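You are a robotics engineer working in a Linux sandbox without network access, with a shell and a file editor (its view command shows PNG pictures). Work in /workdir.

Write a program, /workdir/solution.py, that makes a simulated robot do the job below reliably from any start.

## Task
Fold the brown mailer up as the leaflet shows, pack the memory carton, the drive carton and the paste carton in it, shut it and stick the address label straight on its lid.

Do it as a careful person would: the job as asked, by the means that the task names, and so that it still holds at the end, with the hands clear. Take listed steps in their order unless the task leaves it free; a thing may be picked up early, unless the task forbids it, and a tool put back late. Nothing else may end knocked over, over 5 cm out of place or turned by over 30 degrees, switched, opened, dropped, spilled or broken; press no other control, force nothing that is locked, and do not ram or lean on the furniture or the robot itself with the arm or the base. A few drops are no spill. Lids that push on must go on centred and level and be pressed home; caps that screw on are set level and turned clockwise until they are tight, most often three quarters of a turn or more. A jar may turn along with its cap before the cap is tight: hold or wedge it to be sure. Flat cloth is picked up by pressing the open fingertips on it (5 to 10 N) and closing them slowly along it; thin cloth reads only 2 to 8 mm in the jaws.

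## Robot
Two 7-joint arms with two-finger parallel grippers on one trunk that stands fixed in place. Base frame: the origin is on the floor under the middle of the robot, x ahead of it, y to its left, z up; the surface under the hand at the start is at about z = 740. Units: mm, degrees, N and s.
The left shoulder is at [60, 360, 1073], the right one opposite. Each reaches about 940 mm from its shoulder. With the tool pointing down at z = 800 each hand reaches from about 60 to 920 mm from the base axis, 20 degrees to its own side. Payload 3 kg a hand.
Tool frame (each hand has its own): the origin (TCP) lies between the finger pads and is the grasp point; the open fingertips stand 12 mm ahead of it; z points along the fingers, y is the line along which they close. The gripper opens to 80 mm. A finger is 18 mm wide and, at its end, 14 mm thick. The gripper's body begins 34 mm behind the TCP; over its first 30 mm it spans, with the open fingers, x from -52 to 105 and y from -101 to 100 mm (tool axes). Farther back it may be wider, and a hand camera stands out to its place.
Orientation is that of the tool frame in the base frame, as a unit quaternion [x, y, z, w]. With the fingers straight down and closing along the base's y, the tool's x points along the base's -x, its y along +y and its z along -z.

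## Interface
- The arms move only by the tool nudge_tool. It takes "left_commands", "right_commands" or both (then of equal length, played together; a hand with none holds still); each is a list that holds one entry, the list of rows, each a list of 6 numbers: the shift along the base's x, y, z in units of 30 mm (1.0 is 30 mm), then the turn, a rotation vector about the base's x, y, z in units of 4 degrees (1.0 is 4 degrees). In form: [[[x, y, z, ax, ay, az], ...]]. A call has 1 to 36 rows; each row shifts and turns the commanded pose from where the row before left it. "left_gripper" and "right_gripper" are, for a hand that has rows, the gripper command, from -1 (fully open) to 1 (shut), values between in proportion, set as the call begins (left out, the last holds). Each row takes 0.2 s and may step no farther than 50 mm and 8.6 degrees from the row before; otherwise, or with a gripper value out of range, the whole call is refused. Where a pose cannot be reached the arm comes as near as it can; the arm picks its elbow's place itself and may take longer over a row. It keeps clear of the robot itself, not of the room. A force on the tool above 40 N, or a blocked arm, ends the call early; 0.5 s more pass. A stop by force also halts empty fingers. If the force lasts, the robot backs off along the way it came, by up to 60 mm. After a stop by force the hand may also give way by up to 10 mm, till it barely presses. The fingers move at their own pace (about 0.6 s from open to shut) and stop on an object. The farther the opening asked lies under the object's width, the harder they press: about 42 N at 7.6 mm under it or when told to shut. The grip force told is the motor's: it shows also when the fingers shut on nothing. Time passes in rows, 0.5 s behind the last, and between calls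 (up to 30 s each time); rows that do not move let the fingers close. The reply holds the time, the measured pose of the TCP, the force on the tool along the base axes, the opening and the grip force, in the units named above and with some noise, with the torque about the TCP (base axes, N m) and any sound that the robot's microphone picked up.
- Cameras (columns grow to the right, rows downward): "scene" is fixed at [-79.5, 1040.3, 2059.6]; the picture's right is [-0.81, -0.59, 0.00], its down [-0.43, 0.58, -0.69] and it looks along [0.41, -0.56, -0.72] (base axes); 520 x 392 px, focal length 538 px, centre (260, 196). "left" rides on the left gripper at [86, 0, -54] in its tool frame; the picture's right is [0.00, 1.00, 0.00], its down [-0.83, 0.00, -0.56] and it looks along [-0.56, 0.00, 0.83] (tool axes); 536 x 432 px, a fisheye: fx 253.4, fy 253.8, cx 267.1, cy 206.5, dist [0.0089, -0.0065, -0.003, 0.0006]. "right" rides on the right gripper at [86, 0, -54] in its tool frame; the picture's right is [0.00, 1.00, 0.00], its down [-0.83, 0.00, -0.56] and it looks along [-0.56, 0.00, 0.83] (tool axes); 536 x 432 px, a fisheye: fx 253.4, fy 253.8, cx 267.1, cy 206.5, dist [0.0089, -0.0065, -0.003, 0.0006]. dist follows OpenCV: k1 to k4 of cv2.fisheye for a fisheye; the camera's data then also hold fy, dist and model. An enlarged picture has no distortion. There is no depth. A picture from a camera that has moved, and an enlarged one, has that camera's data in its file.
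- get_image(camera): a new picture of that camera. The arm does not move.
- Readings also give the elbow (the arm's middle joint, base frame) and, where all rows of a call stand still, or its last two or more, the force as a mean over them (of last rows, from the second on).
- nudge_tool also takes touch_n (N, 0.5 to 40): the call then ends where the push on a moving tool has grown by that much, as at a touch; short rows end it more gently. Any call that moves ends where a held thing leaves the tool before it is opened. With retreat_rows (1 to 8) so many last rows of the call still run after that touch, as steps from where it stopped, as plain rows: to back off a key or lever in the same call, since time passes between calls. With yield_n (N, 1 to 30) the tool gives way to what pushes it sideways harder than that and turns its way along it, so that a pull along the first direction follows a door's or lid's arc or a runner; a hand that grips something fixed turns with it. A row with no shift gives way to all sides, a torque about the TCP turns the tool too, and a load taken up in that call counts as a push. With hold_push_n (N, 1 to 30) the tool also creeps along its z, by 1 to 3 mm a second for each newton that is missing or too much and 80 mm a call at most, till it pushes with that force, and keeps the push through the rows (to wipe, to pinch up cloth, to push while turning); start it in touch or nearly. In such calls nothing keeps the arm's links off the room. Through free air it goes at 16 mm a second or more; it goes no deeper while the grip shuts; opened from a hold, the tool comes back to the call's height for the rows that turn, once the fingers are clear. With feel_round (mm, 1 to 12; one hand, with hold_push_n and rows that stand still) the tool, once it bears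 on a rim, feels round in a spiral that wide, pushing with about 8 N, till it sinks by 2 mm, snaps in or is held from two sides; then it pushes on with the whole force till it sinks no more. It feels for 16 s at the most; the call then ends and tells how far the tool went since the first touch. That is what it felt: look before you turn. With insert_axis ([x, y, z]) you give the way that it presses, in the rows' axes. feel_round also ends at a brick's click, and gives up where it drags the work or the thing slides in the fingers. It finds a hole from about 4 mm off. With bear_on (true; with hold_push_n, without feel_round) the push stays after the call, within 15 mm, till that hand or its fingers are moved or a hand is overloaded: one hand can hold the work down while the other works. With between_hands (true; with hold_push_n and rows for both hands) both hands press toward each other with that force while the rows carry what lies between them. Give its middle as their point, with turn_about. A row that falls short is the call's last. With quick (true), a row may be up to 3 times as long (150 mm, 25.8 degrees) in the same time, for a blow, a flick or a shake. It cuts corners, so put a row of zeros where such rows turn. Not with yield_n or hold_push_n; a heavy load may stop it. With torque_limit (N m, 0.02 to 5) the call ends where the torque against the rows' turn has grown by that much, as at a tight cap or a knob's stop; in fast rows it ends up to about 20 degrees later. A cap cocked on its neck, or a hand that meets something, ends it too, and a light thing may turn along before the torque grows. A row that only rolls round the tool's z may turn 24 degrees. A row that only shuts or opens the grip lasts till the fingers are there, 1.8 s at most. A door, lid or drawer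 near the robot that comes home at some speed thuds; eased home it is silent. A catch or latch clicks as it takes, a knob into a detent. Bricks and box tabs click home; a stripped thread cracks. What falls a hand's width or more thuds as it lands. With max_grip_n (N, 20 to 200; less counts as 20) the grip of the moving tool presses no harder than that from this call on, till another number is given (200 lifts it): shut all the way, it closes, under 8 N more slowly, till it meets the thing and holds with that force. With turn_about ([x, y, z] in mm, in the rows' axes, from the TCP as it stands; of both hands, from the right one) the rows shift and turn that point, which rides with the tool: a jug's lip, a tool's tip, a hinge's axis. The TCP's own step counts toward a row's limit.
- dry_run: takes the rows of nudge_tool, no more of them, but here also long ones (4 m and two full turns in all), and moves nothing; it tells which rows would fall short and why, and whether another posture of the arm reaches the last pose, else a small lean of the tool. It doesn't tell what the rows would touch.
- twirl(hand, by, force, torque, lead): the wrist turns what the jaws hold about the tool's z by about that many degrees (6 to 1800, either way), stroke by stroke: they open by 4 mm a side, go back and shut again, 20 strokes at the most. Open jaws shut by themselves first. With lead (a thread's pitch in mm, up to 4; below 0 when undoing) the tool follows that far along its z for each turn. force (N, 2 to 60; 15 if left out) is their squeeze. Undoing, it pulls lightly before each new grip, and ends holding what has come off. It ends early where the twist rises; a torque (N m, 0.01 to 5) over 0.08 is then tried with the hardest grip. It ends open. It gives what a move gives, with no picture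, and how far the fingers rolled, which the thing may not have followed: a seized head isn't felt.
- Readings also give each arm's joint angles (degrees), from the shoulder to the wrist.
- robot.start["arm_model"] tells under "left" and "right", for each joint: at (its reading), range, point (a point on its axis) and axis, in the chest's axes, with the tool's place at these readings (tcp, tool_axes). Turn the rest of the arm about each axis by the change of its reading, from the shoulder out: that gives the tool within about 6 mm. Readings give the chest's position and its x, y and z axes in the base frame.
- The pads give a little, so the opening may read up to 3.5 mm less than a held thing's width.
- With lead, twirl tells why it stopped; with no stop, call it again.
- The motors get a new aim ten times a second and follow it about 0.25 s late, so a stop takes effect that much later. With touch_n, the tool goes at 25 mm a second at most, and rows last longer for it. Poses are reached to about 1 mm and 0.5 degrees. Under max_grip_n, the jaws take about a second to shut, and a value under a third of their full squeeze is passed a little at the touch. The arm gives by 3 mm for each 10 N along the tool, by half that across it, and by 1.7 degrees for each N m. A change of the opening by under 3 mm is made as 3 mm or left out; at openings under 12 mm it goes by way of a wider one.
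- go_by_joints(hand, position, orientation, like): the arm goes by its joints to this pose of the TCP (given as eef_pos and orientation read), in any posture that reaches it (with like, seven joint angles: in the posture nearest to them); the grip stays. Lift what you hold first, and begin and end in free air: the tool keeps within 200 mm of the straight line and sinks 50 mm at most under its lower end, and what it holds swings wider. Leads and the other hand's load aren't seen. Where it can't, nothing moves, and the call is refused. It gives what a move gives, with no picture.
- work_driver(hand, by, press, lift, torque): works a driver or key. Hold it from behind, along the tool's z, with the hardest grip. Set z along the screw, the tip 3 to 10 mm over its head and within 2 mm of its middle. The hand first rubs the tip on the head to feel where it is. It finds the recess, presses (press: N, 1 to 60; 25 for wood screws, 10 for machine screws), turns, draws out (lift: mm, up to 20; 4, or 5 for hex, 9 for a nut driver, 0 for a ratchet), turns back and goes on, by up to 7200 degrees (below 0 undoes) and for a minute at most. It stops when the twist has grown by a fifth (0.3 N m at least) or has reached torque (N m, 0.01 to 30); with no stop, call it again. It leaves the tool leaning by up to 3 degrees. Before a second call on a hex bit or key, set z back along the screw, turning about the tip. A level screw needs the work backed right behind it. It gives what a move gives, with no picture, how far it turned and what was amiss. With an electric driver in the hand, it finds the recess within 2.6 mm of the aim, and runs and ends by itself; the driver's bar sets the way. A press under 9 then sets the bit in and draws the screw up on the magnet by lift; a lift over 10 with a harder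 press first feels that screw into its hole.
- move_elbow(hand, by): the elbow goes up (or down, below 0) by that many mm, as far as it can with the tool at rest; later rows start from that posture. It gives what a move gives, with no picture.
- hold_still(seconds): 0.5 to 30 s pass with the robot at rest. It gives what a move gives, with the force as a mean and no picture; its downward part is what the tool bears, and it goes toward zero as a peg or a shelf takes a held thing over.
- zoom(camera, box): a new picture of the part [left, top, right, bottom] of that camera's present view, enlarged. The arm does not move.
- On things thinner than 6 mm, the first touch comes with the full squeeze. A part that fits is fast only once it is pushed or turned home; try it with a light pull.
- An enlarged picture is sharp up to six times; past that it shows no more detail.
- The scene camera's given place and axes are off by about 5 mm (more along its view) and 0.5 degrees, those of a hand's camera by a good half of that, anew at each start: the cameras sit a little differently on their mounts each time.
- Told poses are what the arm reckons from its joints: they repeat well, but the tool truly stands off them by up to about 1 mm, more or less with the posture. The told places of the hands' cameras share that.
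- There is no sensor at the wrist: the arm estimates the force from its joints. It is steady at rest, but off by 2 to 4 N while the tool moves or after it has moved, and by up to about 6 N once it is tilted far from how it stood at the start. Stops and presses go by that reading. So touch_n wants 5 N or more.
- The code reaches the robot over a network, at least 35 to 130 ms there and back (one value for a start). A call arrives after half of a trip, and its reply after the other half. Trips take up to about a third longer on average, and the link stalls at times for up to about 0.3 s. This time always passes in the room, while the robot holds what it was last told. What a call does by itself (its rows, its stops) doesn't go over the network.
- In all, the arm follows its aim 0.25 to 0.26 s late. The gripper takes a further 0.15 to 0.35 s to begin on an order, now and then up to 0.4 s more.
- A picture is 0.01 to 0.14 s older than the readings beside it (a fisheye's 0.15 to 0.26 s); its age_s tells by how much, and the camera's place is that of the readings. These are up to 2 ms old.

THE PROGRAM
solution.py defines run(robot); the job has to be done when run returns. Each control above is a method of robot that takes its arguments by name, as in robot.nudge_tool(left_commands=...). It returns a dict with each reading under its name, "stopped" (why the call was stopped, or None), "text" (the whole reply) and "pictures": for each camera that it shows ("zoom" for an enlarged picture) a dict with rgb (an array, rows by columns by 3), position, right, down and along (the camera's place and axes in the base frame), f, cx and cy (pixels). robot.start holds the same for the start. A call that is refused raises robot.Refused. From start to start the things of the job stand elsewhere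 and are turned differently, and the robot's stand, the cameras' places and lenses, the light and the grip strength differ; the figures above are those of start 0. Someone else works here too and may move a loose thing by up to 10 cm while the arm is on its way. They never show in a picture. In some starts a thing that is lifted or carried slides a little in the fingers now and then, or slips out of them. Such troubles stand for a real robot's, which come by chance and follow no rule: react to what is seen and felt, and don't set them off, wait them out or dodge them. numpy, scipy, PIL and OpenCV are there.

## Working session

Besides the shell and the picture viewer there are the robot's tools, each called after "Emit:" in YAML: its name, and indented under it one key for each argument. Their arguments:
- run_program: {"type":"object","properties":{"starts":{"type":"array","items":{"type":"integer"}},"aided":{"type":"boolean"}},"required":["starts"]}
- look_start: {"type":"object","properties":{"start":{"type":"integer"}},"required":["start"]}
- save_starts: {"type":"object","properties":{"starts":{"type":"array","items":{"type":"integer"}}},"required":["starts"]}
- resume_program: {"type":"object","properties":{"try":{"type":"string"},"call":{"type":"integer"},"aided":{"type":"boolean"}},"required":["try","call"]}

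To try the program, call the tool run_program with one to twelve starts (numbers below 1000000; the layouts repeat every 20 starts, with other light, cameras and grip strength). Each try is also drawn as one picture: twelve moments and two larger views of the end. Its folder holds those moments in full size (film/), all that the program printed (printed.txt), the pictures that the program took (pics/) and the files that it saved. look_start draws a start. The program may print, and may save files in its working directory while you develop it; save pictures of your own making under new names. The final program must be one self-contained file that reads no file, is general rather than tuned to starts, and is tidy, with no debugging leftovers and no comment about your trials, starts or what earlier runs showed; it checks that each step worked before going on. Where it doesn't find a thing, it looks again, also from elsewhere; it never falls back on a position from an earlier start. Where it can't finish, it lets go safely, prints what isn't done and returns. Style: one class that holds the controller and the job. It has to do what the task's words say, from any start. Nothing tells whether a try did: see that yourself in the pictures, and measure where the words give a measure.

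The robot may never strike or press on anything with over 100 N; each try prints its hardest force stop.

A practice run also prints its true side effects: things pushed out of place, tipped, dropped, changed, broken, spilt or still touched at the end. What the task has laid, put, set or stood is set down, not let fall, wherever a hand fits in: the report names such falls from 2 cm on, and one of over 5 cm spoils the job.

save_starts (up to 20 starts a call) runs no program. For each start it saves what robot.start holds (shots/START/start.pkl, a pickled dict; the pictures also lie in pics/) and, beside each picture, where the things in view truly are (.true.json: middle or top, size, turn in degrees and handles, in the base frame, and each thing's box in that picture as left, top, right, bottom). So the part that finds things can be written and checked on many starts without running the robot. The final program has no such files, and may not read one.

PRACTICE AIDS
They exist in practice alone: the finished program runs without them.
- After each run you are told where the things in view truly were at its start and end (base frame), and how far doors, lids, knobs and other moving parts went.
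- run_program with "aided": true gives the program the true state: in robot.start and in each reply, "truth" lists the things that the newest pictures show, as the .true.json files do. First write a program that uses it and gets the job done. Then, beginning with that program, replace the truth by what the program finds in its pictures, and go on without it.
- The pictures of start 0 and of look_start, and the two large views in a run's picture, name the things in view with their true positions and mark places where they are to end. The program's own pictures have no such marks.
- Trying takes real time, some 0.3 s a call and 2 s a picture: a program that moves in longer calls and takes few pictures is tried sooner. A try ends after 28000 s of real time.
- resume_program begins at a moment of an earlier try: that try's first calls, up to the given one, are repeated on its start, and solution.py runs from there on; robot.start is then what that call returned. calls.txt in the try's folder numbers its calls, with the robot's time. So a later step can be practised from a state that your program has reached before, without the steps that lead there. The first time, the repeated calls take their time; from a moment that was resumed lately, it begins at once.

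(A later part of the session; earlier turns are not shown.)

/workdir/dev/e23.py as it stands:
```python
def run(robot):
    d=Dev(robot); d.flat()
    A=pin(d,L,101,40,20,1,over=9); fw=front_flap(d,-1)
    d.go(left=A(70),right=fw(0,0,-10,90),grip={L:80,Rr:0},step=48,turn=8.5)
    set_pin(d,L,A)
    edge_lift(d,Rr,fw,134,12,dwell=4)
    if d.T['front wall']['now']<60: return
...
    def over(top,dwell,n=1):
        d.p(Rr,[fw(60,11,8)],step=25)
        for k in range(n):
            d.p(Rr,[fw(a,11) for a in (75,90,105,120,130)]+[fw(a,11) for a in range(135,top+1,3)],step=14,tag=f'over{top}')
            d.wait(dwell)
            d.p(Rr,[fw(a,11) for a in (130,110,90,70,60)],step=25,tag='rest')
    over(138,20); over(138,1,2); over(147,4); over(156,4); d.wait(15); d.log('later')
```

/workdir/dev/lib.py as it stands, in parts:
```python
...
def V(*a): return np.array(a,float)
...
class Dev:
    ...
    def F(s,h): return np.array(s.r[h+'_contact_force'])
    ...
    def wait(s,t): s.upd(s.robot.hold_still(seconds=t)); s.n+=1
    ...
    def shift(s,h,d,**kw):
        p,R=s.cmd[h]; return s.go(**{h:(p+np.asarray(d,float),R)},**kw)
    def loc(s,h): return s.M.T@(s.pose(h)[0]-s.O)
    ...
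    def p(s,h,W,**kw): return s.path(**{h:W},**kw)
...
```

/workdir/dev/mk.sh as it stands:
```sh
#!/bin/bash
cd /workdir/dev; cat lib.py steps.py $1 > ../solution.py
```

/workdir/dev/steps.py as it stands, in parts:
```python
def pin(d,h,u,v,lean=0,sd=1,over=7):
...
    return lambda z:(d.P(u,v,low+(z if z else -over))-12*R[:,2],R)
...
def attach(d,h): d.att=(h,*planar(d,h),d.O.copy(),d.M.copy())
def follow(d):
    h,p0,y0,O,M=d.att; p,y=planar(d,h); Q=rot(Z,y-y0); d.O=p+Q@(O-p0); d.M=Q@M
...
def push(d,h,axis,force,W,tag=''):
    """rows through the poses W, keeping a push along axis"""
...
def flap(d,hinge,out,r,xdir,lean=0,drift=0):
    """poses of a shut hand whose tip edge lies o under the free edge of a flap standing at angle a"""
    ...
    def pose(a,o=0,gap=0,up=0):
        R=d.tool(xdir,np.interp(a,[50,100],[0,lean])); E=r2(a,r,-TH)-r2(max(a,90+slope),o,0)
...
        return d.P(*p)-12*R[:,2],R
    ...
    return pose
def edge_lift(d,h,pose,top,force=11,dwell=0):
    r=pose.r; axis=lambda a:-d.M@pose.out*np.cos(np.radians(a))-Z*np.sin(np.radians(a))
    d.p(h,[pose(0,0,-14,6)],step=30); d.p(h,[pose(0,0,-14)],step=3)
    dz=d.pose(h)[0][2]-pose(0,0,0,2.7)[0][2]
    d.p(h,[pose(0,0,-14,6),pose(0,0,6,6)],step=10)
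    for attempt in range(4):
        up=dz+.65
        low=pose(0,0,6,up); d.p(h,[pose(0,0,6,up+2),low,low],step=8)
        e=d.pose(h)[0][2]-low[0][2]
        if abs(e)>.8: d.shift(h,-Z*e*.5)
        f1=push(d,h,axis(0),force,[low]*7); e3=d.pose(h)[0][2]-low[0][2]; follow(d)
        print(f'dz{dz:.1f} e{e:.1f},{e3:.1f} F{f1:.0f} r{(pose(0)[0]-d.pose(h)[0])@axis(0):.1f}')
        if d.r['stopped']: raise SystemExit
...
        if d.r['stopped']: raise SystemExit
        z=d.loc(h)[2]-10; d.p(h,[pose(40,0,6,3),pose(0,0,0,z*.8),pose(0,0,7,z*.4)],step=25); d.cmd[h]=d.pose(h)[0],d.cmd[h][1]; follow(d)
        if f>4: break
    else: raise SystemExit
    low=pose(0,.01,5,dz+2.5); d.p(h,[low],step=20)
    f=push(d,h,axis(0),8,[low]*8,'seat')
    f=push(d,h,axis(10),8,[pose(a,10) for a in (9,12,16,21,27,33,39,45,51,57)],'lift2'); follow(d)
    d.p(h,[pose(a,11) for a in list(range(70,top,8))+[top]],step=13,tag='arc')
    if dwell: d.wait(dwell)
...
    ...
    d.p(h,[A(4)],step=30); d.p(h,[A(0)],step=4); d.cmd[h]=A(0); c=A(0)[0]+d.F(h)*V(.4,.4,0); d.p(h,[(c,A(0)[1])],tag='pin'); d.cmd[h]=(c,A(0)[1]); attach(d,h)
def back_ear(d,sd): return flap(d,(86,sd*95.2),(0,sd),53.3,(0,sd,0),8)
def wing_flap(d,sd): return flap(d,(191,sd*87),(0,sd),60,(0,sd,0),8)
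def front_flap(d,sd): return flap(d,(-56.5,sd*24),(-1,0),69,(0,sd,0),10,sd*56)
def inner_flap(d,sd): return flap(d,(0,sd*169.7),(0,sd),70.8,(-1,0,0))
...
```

```bash
cd /workdir; python - <<'EOF'
s=open('dev/steps.py').read()
a=s.index("def edge_lift("); b=s.index("def back_ear(")
s=s[:a]+'''def edge_lift(d,h,pose,top,force=9,dwell=0):
    r=pose.r; axis=lambda a:-d.M@pose.out*np.cos(np.radians(a))-Z*np.sin(np.radians(a))
    d.p(h,[pose(0,0,-14,6)],step=30); d.p(h,[pose(0,0,-14)],step=3)
    dz=d.pose(h)[0][2]-pose(0,0,0,2.7)[0][2]
    d.p(h,[pose(0,0,-14,6),pose(0,0,6,6)],step=10)
    for attempt in range(5):
        if not pinned(d): repin(d)
        up=dz+.65; f=0
        low=pose(0,0,6,up); d.p(h,[pose(0,0,6,up+2),low,low],step=8)
        e=d.pose(h)[0][2]-low[0][2]
        if abs(e)>.8: d.shift(h,-Z*e*.5)
        f1=push(d,h,axis(0),force,[low]*7); e3=d.pose(h)[0][2]-low[0][2]; follow(d)
        print(f'dz{dz:.1f} e{e:.1f},{e3:.1f} F{f1:.0f} r{(pose(0)[0]-d.pose(h)[0])@axis(0):.1f}')
        if not d.r['stopped']: f=push(d,h,axis(20),force,[pose(a) for a in (0,1.5,4,7,10,14,18,22,26,30,34,38,42,42,42)],'lift'); follow(d)
        z=d.loc(h)[2]-8; p,R=d.pose(h); d.p(h,[(p-axis(0)*7+3*Z,d.cmd[h][1]),pose(0,0,0,z*.8+4),pose(0,0,7,z*.4+4)],step=25); d.cmd[h]=d.pose(h)[0],d.cmd[h][1]; follow(d)
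        if f>3.5: break
    else: raise SystemExit
    low=pose(0,.01,5,dz+2.5); d.p(h,[low],step=20)
    f=push(d,h,axis(0),8,[low]*8,'seat')
    f=push(d,h,axis(10),8,[pose(a,10) for a in (9,12,16,21,27,33,39,45,51,57)],'lift2'); follow(d)
    d.p(h,[pose(a,11) for a in list(range(70,top,8))+[top]],step=13,tag='arc')
    if dwell: d.wait(dwell)
    d.p(h,[pose(a,11) for a in np.linspace(top,top*.5,4)[1:]]+[pose(top*.5,1,12,15)],step=28,tag='free'); follow(d)
def pinned(d): return d.F(d.att[0])[2]>15
def repin(d,force=25):
    h=d.att[0]
    for _ in range(2):
        c=d.cmd[h][0] if _ else d.pose(h)[0]; c=c+(d.F(h)-force*Z)*V(.4,.4,.36); R=d.cmd[h][1]
        if not _: d.cmd[h]=d.pose(h); R=d.pose(h)[1]
        d.p(h,[(c,R)],step=4,tag='repin' if _ else None); d.cmd[h]=(c,R)
def set_pin(d,h,A,force=25):
    d.p(h,[A(4)],step=30); d.p(h,[A(0)],step=4); d.cmd[h]=A(0); c=A(0)[0]+(d.F(h)-force*Z)*V(.4,.4,.36); d.p(h,[(c,A(0)[1])],step=3,tag='pin'); d.cmd[h]=(c,A(0)[1]); attach(d,h)
'''+s[b:]
s=s.replace("flap(d,(-56.5,sd*24),(-1,0),69,(0,sd,0),10,sd*56)","flap(d,(-56.5,sd*22),(-1,0),69,(0,sd,0),10,sd*58)")
open('dev/steps.py','w').write(s)
s=open('dev/e23.py').read()
s=s.replace("pin(d,L,101,40,20,1,over=9)","pin(d,L,99,36,20,1,over=8)").replace("134,12,","132,10,")
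open('dev/e23.py','w').write(s)
EOF
dev/mk.sh e23.py
```

```text
(no output)
```

Emit:
run_program:
  starts: [14]
  aided: true

```text
start 14: the program ran to its end; ended at 111 s after 41 calls; force stops 0; side effects: parcel back is still touched; parcel lid is still touched; picture: runs/049_start14/film.png
truly, at the start (base frame, mm): brown mailer middle [451.0, 35.0, 741.0], turned -82.0 degrees; memory carton middle [798.0, -246.0, 748.0], turned 85.0 degrees; brown mailer inside top [455.0, 36.0, 743.0], turned -82.0 degrees; drive carton middle [484.0, -247.0, 748.0], turned 158.0 degrees; paste carton middle [646.0, -228.0, 748.0], turned -40.0 degrees; address label middle [600.0, 312.0, 815.0], turned -72.0 degrees; brown mailer right inner wall middle [481.0, -169.0, 741.0], turned to 0.0 degrees (shut 90.0, open 0.0); brown mailer left lid wing middle [613.0, 172.0, 741.0], turned to 0.0 degrees (shut 90.0, open 0.0); brown mailer left back ear middle [522.0, 167.0, 741.0], turned to 0.0 degrees (shut 90.0, open 0.0); label feeder middle [639.0, 325.0, 777.0], turned -72.0 degrees; brown mailer right wall top middle [475.0, -133.0, 741.0], turned to 0.0 degrees (shut 90.0, open 0.0); brown mailer lid middle [629.0, 61.0, 741.0], turned to -0.0 degrees (shut 90.0, open 0.0); brown mailer back wall middle [541.0, 48.0, 741.0], turned to -0.0 degrees (shut 90.0, open 0.0); brown mailer tuck flap middle [713.0, 73.0, 741.0], turned to -0.0 degrees (shut 90.0, open 0.0); brown mailer right outer wall middle [470.0, -96.0, 741.0], turned to -0.0 degrees (shut 90.0, open 0.0); brown mailer left outer wall middle [432.0, 166.0, 741.0], turned to -0.0 degrees (shut 90.0, open 0.0)
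truly, at the end (base frame, mm): brown mailer middle [456.0, 34.0, 742.0], turned -79.0 degrees; memory carton middle [798.0, -246.0, 748.0], turned 85.0 degrees; brown mailer inside top [460.0, 35.0, 743.0], turned -79.0 degrees; drive carton middle [484.0, -247.0, 748.0], turned 158.0 degrees; paste carton middle [646.0, -228.0, 748.0], turned -40.0 degrees; address label middle [600.0, 312.0, 815.0], turned -72.0 degrees; brown mailer back wall middle [546.0, 51.0, 741.0], turned to 0.0 degrees (shut 90.0, open 0.0); brown mailer right front ear middle [416.0, -95.0, 774.0], turned to -14.6 degrees (shut 90.0, open 0.0); brown mailer lid middle [633.0, 67.0, 741.0], turned to 0.0 degrees (shut 90.0, open 0.0); brown mailer left back ear middle [522.0, 168.0, 742.0], turned to 0.1 degrees (shut 90.0, open 0.0); brown mailer left lid wing middle [612.0, 177.0, 742.0], turned to 0.1 degrees (shut 90.0, open 0.0); brown mailer front wall middle [400.0, 24.0, 775.0], turned to 88.9 degrees (shut 90.0, open 0.0); brown mailer right outer wall middle [481.0, -96.0, 742.0], turned to 0.0 degrees (shut 90.0, open 0.0); brown mailer tuck flap middle [717.0, 82.0, 742.0], turned to 0.0 degrees (shut 90.0, open 0.0); brown mailer left outer wall middle [432.0, 164.0, 742.0], turned to 0.0 degrees (shut 90.0, open 0.0); brown mailer right wall top middle [487.0, -133.0, 742.0], turned to 0.0 degrees (shut 90.0, open 0.0)
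truly, parts that move: brown mailer right inner wall turns from 90 (shut) to 0 (open) degrees: 0 at the start, 0 to 0 on the way, -0 at the end; brown mailer left lid wing turns from 90 (shut) to 0 (open) degrees: 0 at the start, 0 to 0.1 on the way, 0.1 at the end; brown mailer left back ear turns from 90 (shut) to 0 (open) degrees: 0 at the start, 0 to 0.1 on the way, 0.1 at the end; brown mailer right wall top turns from 90 (shut) to 0 (open) degrees: 0 at the start, 0 to 0 on the way, 0 at the end; brown mailer lid turns from 90 (shut) to 0 (open) degrees: -0 at the start, -0 to -0 on the way, 0 at the end; brown mailer back wall turns from 90 (shut) to 0 (open) degrees: -0 at the start, -0 to 7 on the way, 0 at the end; brown mailer tuck flap turns from 90 (shut) to 0 (open) degrees: -0 at the start, -0 to -0 on the way, 0 at the end; brown mailer right outer wall turns from 90 (shut) to 0 (open) degrees: -0 at the start, -0 to 0.6 on the way, 0 at the end
flat [451.1  35.1 740. ] 8.24544157750264
[4] pin t6 l(99.9,40.4,17.2) F(-2,1,22) w80 j18,6  | M [451, 35, 742] -82 t0  
dz0.3 e-0.4,0.1 F10 r-0.8
[10] lift t16 r(-124.8,-23.0,59.9) F(-11,-4,1) w0 j-18,19 BW=7 FW=22 | M [455, 35, 748] -81 t7  
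  !! 11 right err 2.5 0.2 
[13] seat t20 r(-135.6,-80.2,14.2) F(-8,-1,1) w0 j-27,8 FW=4 | M [455, 35, 741] -81 t0  
[14] lift2 t23 r(-116.8,-81.1,63.5) F(-7,-4,-0) w0 j-16,15 BW=5 FW=38 | M [456, 35, 746] -80 t5  
  !! 15 right err 2.6 0.3 
[15] arc t25 r(-31.2,-80.6,59.3) F(-2,2,2) w0 j-9,13 FW=131 | M [456, 35, 741] -80 t0  
[17] free t31 r(-110.3,-80.8,88.7) F(-0,0,-1) w0 j-8,16 FW=75 | M [456, 35, 742] -80 t0  
[21] pin t35 l(126.1,48.3,16.4) F(-0,1,22) w80 j14,12 FW=75 | M [454, 35, 742] -81 t0  
[23] over138 t39 r(-27.4,-82.1,53.1) F(-6,-0,2) w0 j-10,13 FW=137 RFE=-2 | M [455, 35, 742] -80 t0  
[25] rest t61 r(-106.7,-80.3,61.5) F(1,1,-1) w0 j-17,14 FW=82 | M [455, 35, 742] -80 t0  
[27] over138 t65 r(-27.0,-81.7,53.2) F(-7,1,2) w0 j-10,13 FW=138 RFE=-3 | M [455, 35, 742] -80 t0  
[29] rest t68 r(-106.1,-80.4,61.7) F(1,0,-1) w0 j-17,14 FW=82 | M [455, 34, 742] -80 t0  
[30] over138 t70 r(-26.9,-81.7,52.9) F(-6,-1,2) w0 j-8,13 FW=138 RFE=-3 | M [455, 34, 742] -80 t0  
[32] rest t74 r(-106.0,-79.5,62.3) F(1,1,-0) w0 j-15,14 FW=82 | M [455, 34, 742] -80 t0  
[34] over147 t78 r(-22.6,-81.4,49.3) F(-12,-2,9) w0 j-8,13 FW=142 RFE=-8 | M [456, 34, 741] -80 t0  
[36] rest t84 r(-105.7,-79.7,62.3) F(1,-1,-0) w0 j-15,14 FW=86 RFE=-5 | M [456, 34, 742] -80 t0  
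[38] over156 t89 r(-17.8,-81.2,44.8) F(-17,-3,20) w0 j-9,13 FW=146 RFE=-18 | M [456, 34, 741] -80 t0  
  !! 40 right err 2.6 0.7 
[40] rest t95 r(-105.0,-79.6,62.1) F(1,-0,-1) w0 j-15,14 FW=89 RFE=-15 | M [456, 34, 742] -79 t0  
[41] later t111 r(-105.3,-79.5,62.2) F(1,-0,-1) w0 j-15,14 FW=89 RFE=-15 | M [456, 34, 742] -79 t0
```

```bash
cd /workdir && ls dev && cat dev/lib.py
```

```text
blank_ortho.png
e1.py
e10.py
e11.py
e12.py
e13.py
e14.py
e15.py
e16.py
e17.py
e18.py
e19.py
e2.py
e20.py
e21.py
e22.py
e23.py
e24.py
e3.py
e4.py
e5.py
e6.py
e7.py
e8.py
e9.py
geo.py
lib.py
maps.py
mk.sh
mont.py
show.sh
steps.py
steps_x.py
vis.py
import numpy as np, json, pickle
from PIL import Image
from scipy.spatial.transform import Rotation as Rot, Slerp
np.set_printoptions(precision=1, suppress=True, linewidth=200)
L,Rr='left','right'
def V(*a): return np.array(a,float)
def unit(v): v=np.asarray(v,float); return v/np.linalg.norm(v)
def rot(axis,deg): return Rot.from_rotvec(unit(axis)*np.radians(deg)).as_matrix()
X,Y,Z=np.eye(3)
DOWN=np.array([[-1,0,0],[0,1,0],[0,0,-1.]])
def frame(z,x):
    z=unit(z); x=unit(np.asarray(x,float)-z*np.dot(x,z)); return np.column_stack([x,np.cross(z,x),z])
class Dev:
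    def __init__(s,robot):
        s.robot=robot; s.r=robot.start; s.T={}; s.n=0; s.moved=(L,Rr)
        s.upd(robot.start)
        s.cmd={h:s.pose(h) for h in (L,Rr)}
    def upd(s,r):
        if 'left_eef_pos' in r: s.r=r
        t=r.get('truth')
        if t:
            for x in (t['things'] if isinstance(t,dict) else t): s.T[x['name'].replace('brown mailer ','')]=x
            s.last=[x['name'].replace('brown mailer ','') for x in (t['things'] if isinstance(t,dict) else t)]
        return r
    def pose(s,h): return np.array(s.r[h+'_eef_pos'],float), Rot.from_quat(s.r[h+'_orientation']).as_matrix()
    def F(s,h): return np.array(s.r[h+'_contact_force'])
    def ang(s):
        ab=lambda n:''.join(w[0] for w in n.split()).upper()
        m=s.T['brown mailer']
        return ' '.join(f"{ab(n)}={s.T[n]['now']:.0f}" for n in sorted(s.last) if 'now' in s.T[n] and abs(s.T[n]['now'])>1.6)+f" | M {[int(c) for c in m['centre']]} {m['yaw']:.0f} t{m['tilt']}"
    def log(s,tag=''):
        f=lambda a,n=1:','.join(f'{x:.{n}f}' for x in a)
        print(f"[{s.n}] {tag} t{s.r['time']:.0f}", *[f"{h[0]}({f(s.loc(h))}) F({f(s.M.T@s.F(h),0)}) w{s.r[h+'_grip_width']:.0f} j{f(s.r[h+'_joint angles'][4:6],0)}" for h in s.moved], s.ang() if s.T else '', (s.r['stopped'] or '')[:70], s.extra()[-110:])
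    def path(s,left=None,right=None,step=25,turn=6,grip=None,tag='',**kw):
        """lists of (p,R) waypoints, equal length for both hands"""
        W={h:w for h,w in ((L,left),(Rr,right)) if w is not None}
        n=len(next(iter(W.values()))); s.moved=tuple(W)
        rows={h:[] for h in W}; cur={h:s.cmd[h] for h in W}
        for i in range(n):
            d={h:(W[h][i][0]-cur[h][0],Rot.from_matrix(W[h][i][1]@cur[h][1].T).as_rotvec(degrees=True)) for h in W}
            k=max(1,*[int(np.ceil(max(np.linalg.norm(a)/step,np.linalg.norm(b)/turn)-1e-6)) for a,b in d.values()])
            for h in W:
                rows[h]+=[list(d[h][0]/k/30)+list(d[h][1]/k/4)]*k; cur[h]=W[h][i]
        N=len(next(iter(rows.values())))
        for i in range(0,N,36):
            a={h+'_commands':[rows[h][i:i+36]] for h in W}
            for h,g in (grip or {}).items(): a[h+'_gripper']=float(np.clip(1-g/40,-1,1))
            s.upd(s.robot.nudge_tool(**a,**kw)); s.n+=1
            if s.r['stopped']:
                if tag=='': print('  STOP',s.n,s.r['stopped'][:40])
                break
        for h in W:
            p,R=s.pose(h); err=np.linalg.norm(p-cur[h][0]); short=s.extra(); f=np.linalg.norm(s.F(h))
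            ea=Rot.from_matrix(R@cur[h][1].T).magnitude()*57.3
            lost=f<5 and (err>2.5 or ea>2)
            s.cmd[h]=(p,R) if s.r['stopped'] or short or lost else cur[h]
            if not s.r['stopped'] and (short or lost): print('  !!',s.n,h,'err',round(err,1),round(ea,1),short[-90:])
            if short and 'would meet' in short or 'at its end' in short: s.log('short'); raise SystemExit
        if tag: s.log(tag)
        return s.r
    def go(s,left=None,right=None,**kw):
        return s.path([left] if left is not None else None,[right] if right is not None else None,**kw)
    def pic(s,cam,name=None,box=None):
        r=s.robot.zoom(camera=cam,box=[float(b) for b in box]) if box is not None else s.robot.get_image(camera=cam)
        s.n+=1; s.upd(r); p=next(iter(r['pictures'].values()))
        if name:
            Image.fromarray(np.asarray(p['rgb']).astype(np.uint8)).save(name+'.png'); pickle.dump(p,open(name+'.pkl','wb'))
        return p
    def scene_zoom(s,P,half,name):
        if not hasattr(s,'scene'): s.scene=s.robot.start.get('pictures',{}).get('scene') or s.pic('scene')
        c=s.scene
        d=np.array(P)-c['position']; z=d@c['along']; u=c['cx']+c['f']*(d@c['right'])/z; v=c['cy']+c['f']*(d@c['down'])/z; w=c['f']*half/z
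        return s.pic('scene',name,[max(0,u-w),max(0,v-w*.75),min(520,u+w),min(392,v+w*.75)])
    def mailer(s):
        m=s.T['brown mailer']; s.O=V(m['centre'][0],m['centre'][1],740); s.M=rot(Z,m['yaw']+90)
    def dry(s,h,W):
        cur=s.cmd[h]; rows=[]
        for p,R in W:
            rows.append(list((p-cur[0])/30)+list(Rot.from_matrix(R@cur[1].T).as_rotvec(degrees=True)/4)); cur=(p,R)
        return s.robot.dry_run(**{h+'_commands':[rows]})
    def flat(s):
        N={'brown mailer':(0,0),'lid':(179.5,0),'tuck flap':(265,0),'left inner wall':(0,206.7),'right inner wall':(0,-206.7),'left outer wall':(0,132),'right outer wall':(0,-132),'back wall':(90.5,0),'left wall top':(0,169.7),'right wall top':(0,-169.7)}
        k=[n for n in N if n in s.T]; a=np.array([complex(*N[n]) for n in k]); b=np.array([complex(*s.T[n]['centre'][:2]) for n in k])
        r=np.sum((b-b.mean())*np.conj(a-a.mean())); r/=abs(r); o=b.mean()-r*a.mean()
        s.O=V(o.real,o.imag,740); s.M=rot(Z,np.degrees(np.angle(r))); print('flat',s.O,np.degrees(np.angle(r)))
    def wait(s,t): s.upd(s.robot.hold_still(seconds=t)); s.n+=1
    def P(s,u,v,z): return s.O+s.M@V(u,v,z)
    def tool(s,xdir,tilt=0,zdir=None):
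        """tool pointing down, camera side toward xdir (mailer frame); tilt leans the hand toward the camera side"""
        x=s.M@V(*xdir); x=unit(x); z=-Z*np.cos(np.radians(tilt))-x*np.sin(np.radians(tilt))
        return frame(z,x)
    def shift(s,h,d,**kw):
        p,R=s.cmd[h]; return s.go(**{h:(p+np.asarray(d,float),R)},**kw)
    def loc(s,h): return s.M.T@(s.pose(h)[0]-s.O)
    def extra(s):
        keep=[l for l in s.r['text'].split('\n') if not any(l.startswith(k) for k in ('time','left_','right_','chest','left joints','right joints'))]
        return ' / '.join(k for k in keep if not k.startswith(("stopped","stops so far")))[:400]
    def bear(s,h,n=15):
        s.upd(s.robot.nudge_tool(**{h+'_commands':[[[0]*6]*5]},hold_push_n=n,bear_on=True)); s.n+=1; s.cmd[h]=s.pose(h); s.moved=(h,); s.log('bear')
    def feel(s,h,d,force,step=1.5,far=20):
        d=unit(d); f0=s.F(h)
        for i in range(int(far/step)):
            s.shift(h,d*step)
            if -(s.F(h)-f0)@d>force: return True
        return False

    def p(s,h,W,**kw): return s.path(**{h:W},**kw)
def r2(a,x,y):
    t=np.radians(a); return V(x*np.cos(t)-y*np.sin(t),x*np.sin(t)+y*np.cos(t))
HAND={1:L,-1:Rr}
TH=1.35
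def fw_pose(d,sd,a,r=57,v=65,lean=15):
    """hand on side sd gripping the front wall standing at angle a"""
    E=r2(a,r,0); return d.P(-56.5-E[0],sd*v,TH+E[1]), rot(d.M@Y,a-90)@d.tool((0,sd,0),lean)
def chain_edge(a,rel,depth):
    I=V(98,TH)+r2(a,68.3,0)+r2(a+rel/2,6.8,0); ab=a+rel
    return I+(r2(ab,67.4,-TH)-V(0,depth) if ab<90 else r2(ab,67.4-depth,-TH))
def jaw(d,sd,g,v,z,lean,u=0):
    """body along v; (v,z) is the outer finger's pad edge"""
    c=V(v,z)+r2(90-lean,12,g/2); return d.P(u,sd*c[0],c[1]),rot(d.M@X,-sd*lean)@d.tool((-1,0,0))
def iw_pt(a,b,rho):
    return V(98,TH)+r2(a,68.3,0)+r2(a+(b-a)*.75,6.8,0)+r2(b,rho,-TH)
def hold_iw(d,sd,a,b,rho):
    c=V(98,TH)+r2(a,68.3,0)+r2(a+(b-a)*.75,6.8,0)+r2(b,rho,0)
    return d.P(0,sd*c[0],c[1]),rot(d.M@X,-sd*(90-b))@d.tool((-1,0,0))
```

```bash
cd /workdir && cat dev/steps.py && cat dev/e12.py && cat dev/e23.py
```

```text
def pin(d,h,u,v,lean=0,sd=1,over=7):
    R=d.tool((0,sd,0) if sd else (1,0,0),lean); low=2.7+9*np.sin(np.radians(lean))
    return lambda z:(d.P(u,v,low+(z if z else -over))-12*R[:,2],R)
def planar(d,h):
    p,R=d.pose(h); return (p+12*R[:,2])*V(1,1,0),np.degrees(np.arctan2(R[1,1],R[0,1]))
def attach(d,h): d.att=(h,*planar(d,h),d.O.copy(),d.M.copy())
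def follow(d):
    h,p0,y0,O,M=d.att; p,y=planar(d,h); Q=rot(Z,y-y0); d.O=p+Q@(O-p0); d.M=Q@M
def where(d): return f"est {d.O[0]:.1f} {d.O[1]:.1f} {np.degrees(np.arctan2(d.M[1,0],d.M[0,0]))-90:.1f}"
def push(d,h,axis,force,W,tag=''):
    """rows through the poses W, keeping a push along axis"""
    rows=[]; cur=W[0]
    for p,R in W[1:]:
        rows.append(list((p-cur[0])/30)+list(Rot.from_matrix(R@cur[1].T).as_rotvec(degrees=True)/4)); cur=(p,R)
    d.upd(d.robot.nudge_tool(**{h+'_commands':[rows]},hold_push_n=force,insert_axis=[float(x) for x in axis])); d.n+=1; d.moved=(h,)
    f=-d.F(h)@axis; d.cmd[h]=(d.pose(h)[0]+axis*max(f,0)*.35,W[-1][1])
    if tag or d.r['stopped']: d.log(tag)
    return f
def hold_wing(d,a,w,phi=0,rho=47,cam=-1,sd=-1,bend=0):
    e0=V(np.cos(np.radians(a)),0,np.sin(np.radians(a))); a=a+bend; e1=V(np.cos(np.radians(a)),0,np.sin(np.radians(a))); n=V(-e1[2],0,e1[0])
    wd=np.cos(np.radians(w))*sd*Y+np.sin(np.radians(w))*n
    p=V(56.5,sd*87.5,TH)+68*e0+66*e1+rho*wd; c,s=np.cos(np.radians(phi)),np.sin(np.radians(phi))
    return d.P(*p),d.M@frame(-(c*wd+s*e1),cam*(c*e1-s*wd))
def flap(d,hinge,out,r,xdir,lean=0,drift=0):
    """poses of a shut hand whose tip edge lies o under the free edge of a flap standing at angle a"""
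    out=V(*out,0); side=abs(out@V(*xdir))>.5; slope=0 if side else 15
    def pose(a,o=0,gap=0,up=0):
        R=d.tool(xdir,np.interp(a,[50,100],[0,lean])); E=r2(a,r,-TH)-r2(max(a,90+slope),o,0)
        p=V(*hinge,TH+E[1]+up)+out*(E[0]+gap+(8 if side else 12.5))+Y*(drift if o else 0)
        return d.P(*p)-12*R[:,2],R
    pose.r=r; pose.out=out
    return pose
def edge_lift(d,h,pose,top,force=9,dwell=0):
    r=pose.r; axis=lambda a:-d.M@pose.out*np.cos(np.radians(a))-Z*np.sin(np.radians(a))
    d.p(h,[pose(0,0,-14,6)],step=30); d.p(h,[pose(0,0,-14)],step=3)
    dz=d.pose(h)[0][2]-pose(0,0,0,2.7)[0][2]
    d.p(h,[pose(0,0,-14,6),pose(0,0,6,6)],step=10)
    for attempt in range(5):
        if not pinned(d): repin(d)
        up=dz+.65; f=0
        low=pose(0,0,6,up); d.p(h,[pose(0,0,6,up+2),low,low],step=8)
        e=d.pose(h)[0][2]-low[0][2]
        if abs(e)>.8: d.shift(h,-Z*e*.5)
        f1=push(d,h,axis(0),force,[low]*7); e3=d.pose(h)[0][2]-low[0][2]; follow(d)
        print(f'dz{dz:.1f} e{e:.1f},{e3:.1f} F{f1:.0f} r{(pose(0)[0]-d.pose(h)[0])@axis(0):.1f}')
        if not d.r['stopped']: f=push(d,h,axis(20),force,[pose(a) for a in (0,1.5,4,7,10,14,18,22,26,30,34,38,42,42,42)],'lift'); follow(d)
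        z=d.loc(h)[2]-8; p,R=d.pose(h); d.p(h,[(p-axis(0)*7+3*Z,d.cmd[h][1]),pose(0,0,0,z*.8+4),pose(0,0,7,z*.4+4)],step=25); d.cmd[h]=d.pose(h)[0],d.cmd[h][1]; follow(d)
        if f>3.5: break
    else: raise SystemExit
    low=pose(0,.01,5,dz+2.5); d.p(h,[low],step=20)
    f=push(d,h,axis(0),8,[low]*8,'seat')
    f=push(d,h,axis(10),8,[pose(a,10) for a in (9,12,16,21,27,33,39,45,51,57)],'lift2'); follow(d)
    d.p(h,[pose(a,11) for a in list(range(70,top,8))+[top]],step=13,tag='arc')
    if dwell: d.wait(dwell)
    d.p(h,[pose(a,11) for a in np.linspace(top,top*.5,4)[1:]]+[pose(top*.5,1,12,15)],step=28,tag='free'); follow(d)
def pinned(d): return d.F(d.att[0])[2]>15
def repin(d,force=25):
    h=d.att[0]
    for _ in range(2):
        c=d.cmd[h][0] if _ else d.pose(h)[0]; c=c+(d.F(h)-force*Z)*V(.4,.4,.36); R=d.cmd[h][1]
        if not _: d.cmd[h]=d.pose(h); R=d.pose(h)[1]
        d.p(h,[(c,R)],step=4,tag='repin' if _ else None); d.cmd[h]=(c,R)
def set_pin(d,h,A,force=25):
    d.p(h,[A(4)],step=30); d.p(h,[A(0)],step=4); d.cmd[h]=A(0); c=A(0)[0]+(d.F(h)-force*Z)*V(.4,.4,.36); d.p(h,[(c,A(0)[1])],step=3,tag='pin'); d.cmd[h]=(c,A(0)[1]); attach(d,h)
def back_ear(d,sd): return flap(d,(86,sd*95.2),(0,sd),53.3,(0,sd,0),8)
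def wing_flap(d,sd): return flap(d,(191,sd*87),(0,sd),60,(0,sd,0),8)
def front_flap(d,sd): return flap(d,(-56.5,sd*22),(-1,0),69,(0,sd,0),10,sd*58)
def inner_flap(d,sd): return flap(d,(0,sd*169.7),(0,sd),70.8,(-1,0,0))
def front_ear(d,sd):
    W=HAND[sd]; RW=d.tool((-1,0,0))
    def front(e,z=43,rho=32):
        t=np.radians(e); o=TH+9*abs(np.cos(t))+15*abs(np.sin(t)); u0=np.interp(e,[0,40,90,130],[-68,-58,-64,-68])
        return d.P(u0+rho*np.sin(t)-o*np.cos(t),sd*(95+rho*np.cos(t)+o*np.sin(t)),z+12),RW
    d.p(W,[front(-25,100),front(-25)],step=40,turn=8.5)
    d.p(W,[front(e) for e in range(0,131,13)],step=20,tag='ear130')
    d.wait(3.5)
    d.p(W,[front(110),front(90),front(60),front(50),front(50,100)],step=30,tag='rest')
def first_half(d):
    A=pin(d,Rr,100,-58,10,-1,over=11); ear=side_flap(d,1,86,95.2)
    d.go(right=A(70),left=ear(0,60,90),grip={L:0,Rr:80},step=48,turn=8.5)
    set_pin(d,Rr,A)
    edge_lift(d,L,ear,-Y,53.3,132,dwell=3.5)
    fw=front_flap(d,1); d.p(L,[fw(0,76,90)],step=45)
    edge_lift(d,L,fw,X,69,135,12,dwell=4)
    front_ear(d,1)
def second_half(d):
    B=pin(d,L,100,58,10,1,over=11); d.p(L,[B(90),B(40)],grip={L:80},step=45,turn=8.5); set_pin(d,L,B)
    d.shift(Rr,V(0,0,90),step=45,grip={Rr:80}); d.p(Rr,[(d.P(-20,-150,120),d.tool((-.7,-.7,0)))],grip={Rr:0},step=45,turn=8.5)
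    front_ear(d,-1)
    iw=inner_flap(d,-1); d.p(Rr,[iw(0,78,90)],step=45,turn=8.5); edge_lift(d,Rr,iw,Y,70.8,110,dwell=1)
    ear=side_flap(d,-1,86,95.2); d.p(Rr,[ear(0,60,90)],step=45,turn=8.5); edge_lift(d,Rr,ear,Y,53.3,132,dwell=3.5)
    wing=side_flap(d,-1,191,87); d.p(Rr,[wing(0,67,80)],step=45,turn=8.5); edge_lift(d,Rr,wing,Y,60,105,dwell=2)
def lift_back(d):
    W=Rr; C=pin(d,L,0,192,5,over=11)
    d.shift(L,V(0,0,90),step=45); d.p(L,[C(90),C(40)],step=45,turn=8.5); set_pin(d,L,C)
    d.p(W,[hold_wing(d,0,62,0,95)],grip={W:44},step=40,turn=8.5)
    d.p(W,[hold_wing(d,0,62)],step=20)
    d.p(W,[hold_wing(d,0,62)],grip={W:0},tag='grasp')
    wf=lambda a:np.interp(a,[0,80],[62,0])
    d.p(W,[hold_wing(d,a,wf(a),bend=min(5,a/2)) for a in (5,10,15,20,28,36,44,52,60,68,76,84,91)],step=25,turn=8.5,tag='carry')
    d.wait(3)
def grab_front(d,sd):
    H=HAND[sd]
    d.p(H,[fw_pose(d,sd,90,125)],grip={H:44},step=45,turn=8.5)
    d.p(H,[fw_pose(d,sd,90)],step=25)
    d.p(H,[fw_pose(d,sd,90)],grip={H:0},tag='front'); attach(d,H)
def hold_iw(d,sd,a,b,rho):
    c=V(98,TH)+r2(a,68.3,0)+r2(a+(b-a)*.75,6.8,0)+r2(b,rho,0)
    return d.P(0,sd*c[0],c[1]),rot(d.M@X,-sd*(90-b))@d.tool((-1,0,0))
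def run(robot):
    d=Dev(robot); d.mailer(); sd=1; W,H=HAND[sd],HAND[-sd]
    J=lambda *a:jaw(d,sd,*a); G=lambda a,b:hold_iw(d,sd,a,b,52)
    d.p(W,[G(2,68)]*3,grip={W:20},step=10,tag='fork')
    d.p(W,[G(2,68)]*3,grip={W:0},step=10,tag='grasp')
    for A in (((12,74),(24,80),(35,86)),((50,95),(60,99),(70,103)),((80,107),(91,110))):
        d.p(W,[G(a,b) for a,b in A],step=12,tag=f'carry{A[-1]}')
    d.upd(robot.hold_still(seconds=4))
    d.scene_zoom(d.P(-20,70,50),110,'a0')
    d.p(W,[G(75,100),G(60,88),G(52,82)],step=15,tag='back')
    d.p(W,[G(52,82)]*3,grip={W:58},tag='open')
    d.p(W,[hold_iw(d,sd,52,82,100)],step=25,tag='rest')
    d.p(W,[J(58,240,120,35),J(58,215,50,45)],step=30)
    d.p(W,[J(58,150,38,45)],step=12,tag='s1')
    d.p(W,[J(58,124,44,42),J(58,112,49,30)],step=10,tag='s2')
    d.p(W,[J(58,104,52,20)],step=10,tag='s3')
    d.scene_zoom(d.P(-20,70,50),110,'a1')
    d.p(W,[J(40,103,48,10)],grip={W:40},step=8,tag='s4')
    d.p(W,[J(40,101,38,3)],step=8,tag='s5')
    d.p(W,[J(24,101,35,0)],grip={W:24},step=8,tag='s6')
    d.pic(W,'a2')
    d.p(W,[J(10,99.6,34,0)]*4,grip={W:0},tag='pinch')
    d.pic(W,'a3')
    d.p(W,[d.cmd[W]]*4,grip={W:50},tag='open')
    d.p(H,[d.cmd[H]]*4,grip={H:50},tag='openH')
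    d.shift(W,V(0,0,90),tag='up')
    d.pic(W,'a4'); d.scene_zoom(d.P(-20,70,50),110,'a5')
def run(robot):
    d=Dev(robot); d.flat()
    A=pin(d,L,99,36,20,1,over=8); fw=front_flap(d,-1)
    d.go(left=A(70),right=fw(0,0,-10,90),grip={L:80,Rr:0},step=48,turn=8.5)
    set_pin(d,L,A)
    edge_lift(d,Rr,fw,132,10,dwell=4)
    if d.T['front wall']['now']<60: return
    d.p(L,[A(20)]); set_pin(d,L,pin(d,L,125,45,15,1,over=9))
    def over(top,dwell,n=1):
        d.p(Rr,[fw(60,11,8)],step=25)
        for k in range(n):
            d.p(Rr,[fw(a,11) for a in (75,90,105,120,130)]+[fw(a,11) for a in range(135,top+1,3)],step=14,tag=f'over{top}')
            d.wait(dwell)
            d.p(Rr,[fw(a,11) for a in (130,110,90,70,60)],step=25,tag='rest')
    over(138,20); over(138,1,2); over(147,4); over(156,4); d.wait(15); d.log('later')
```

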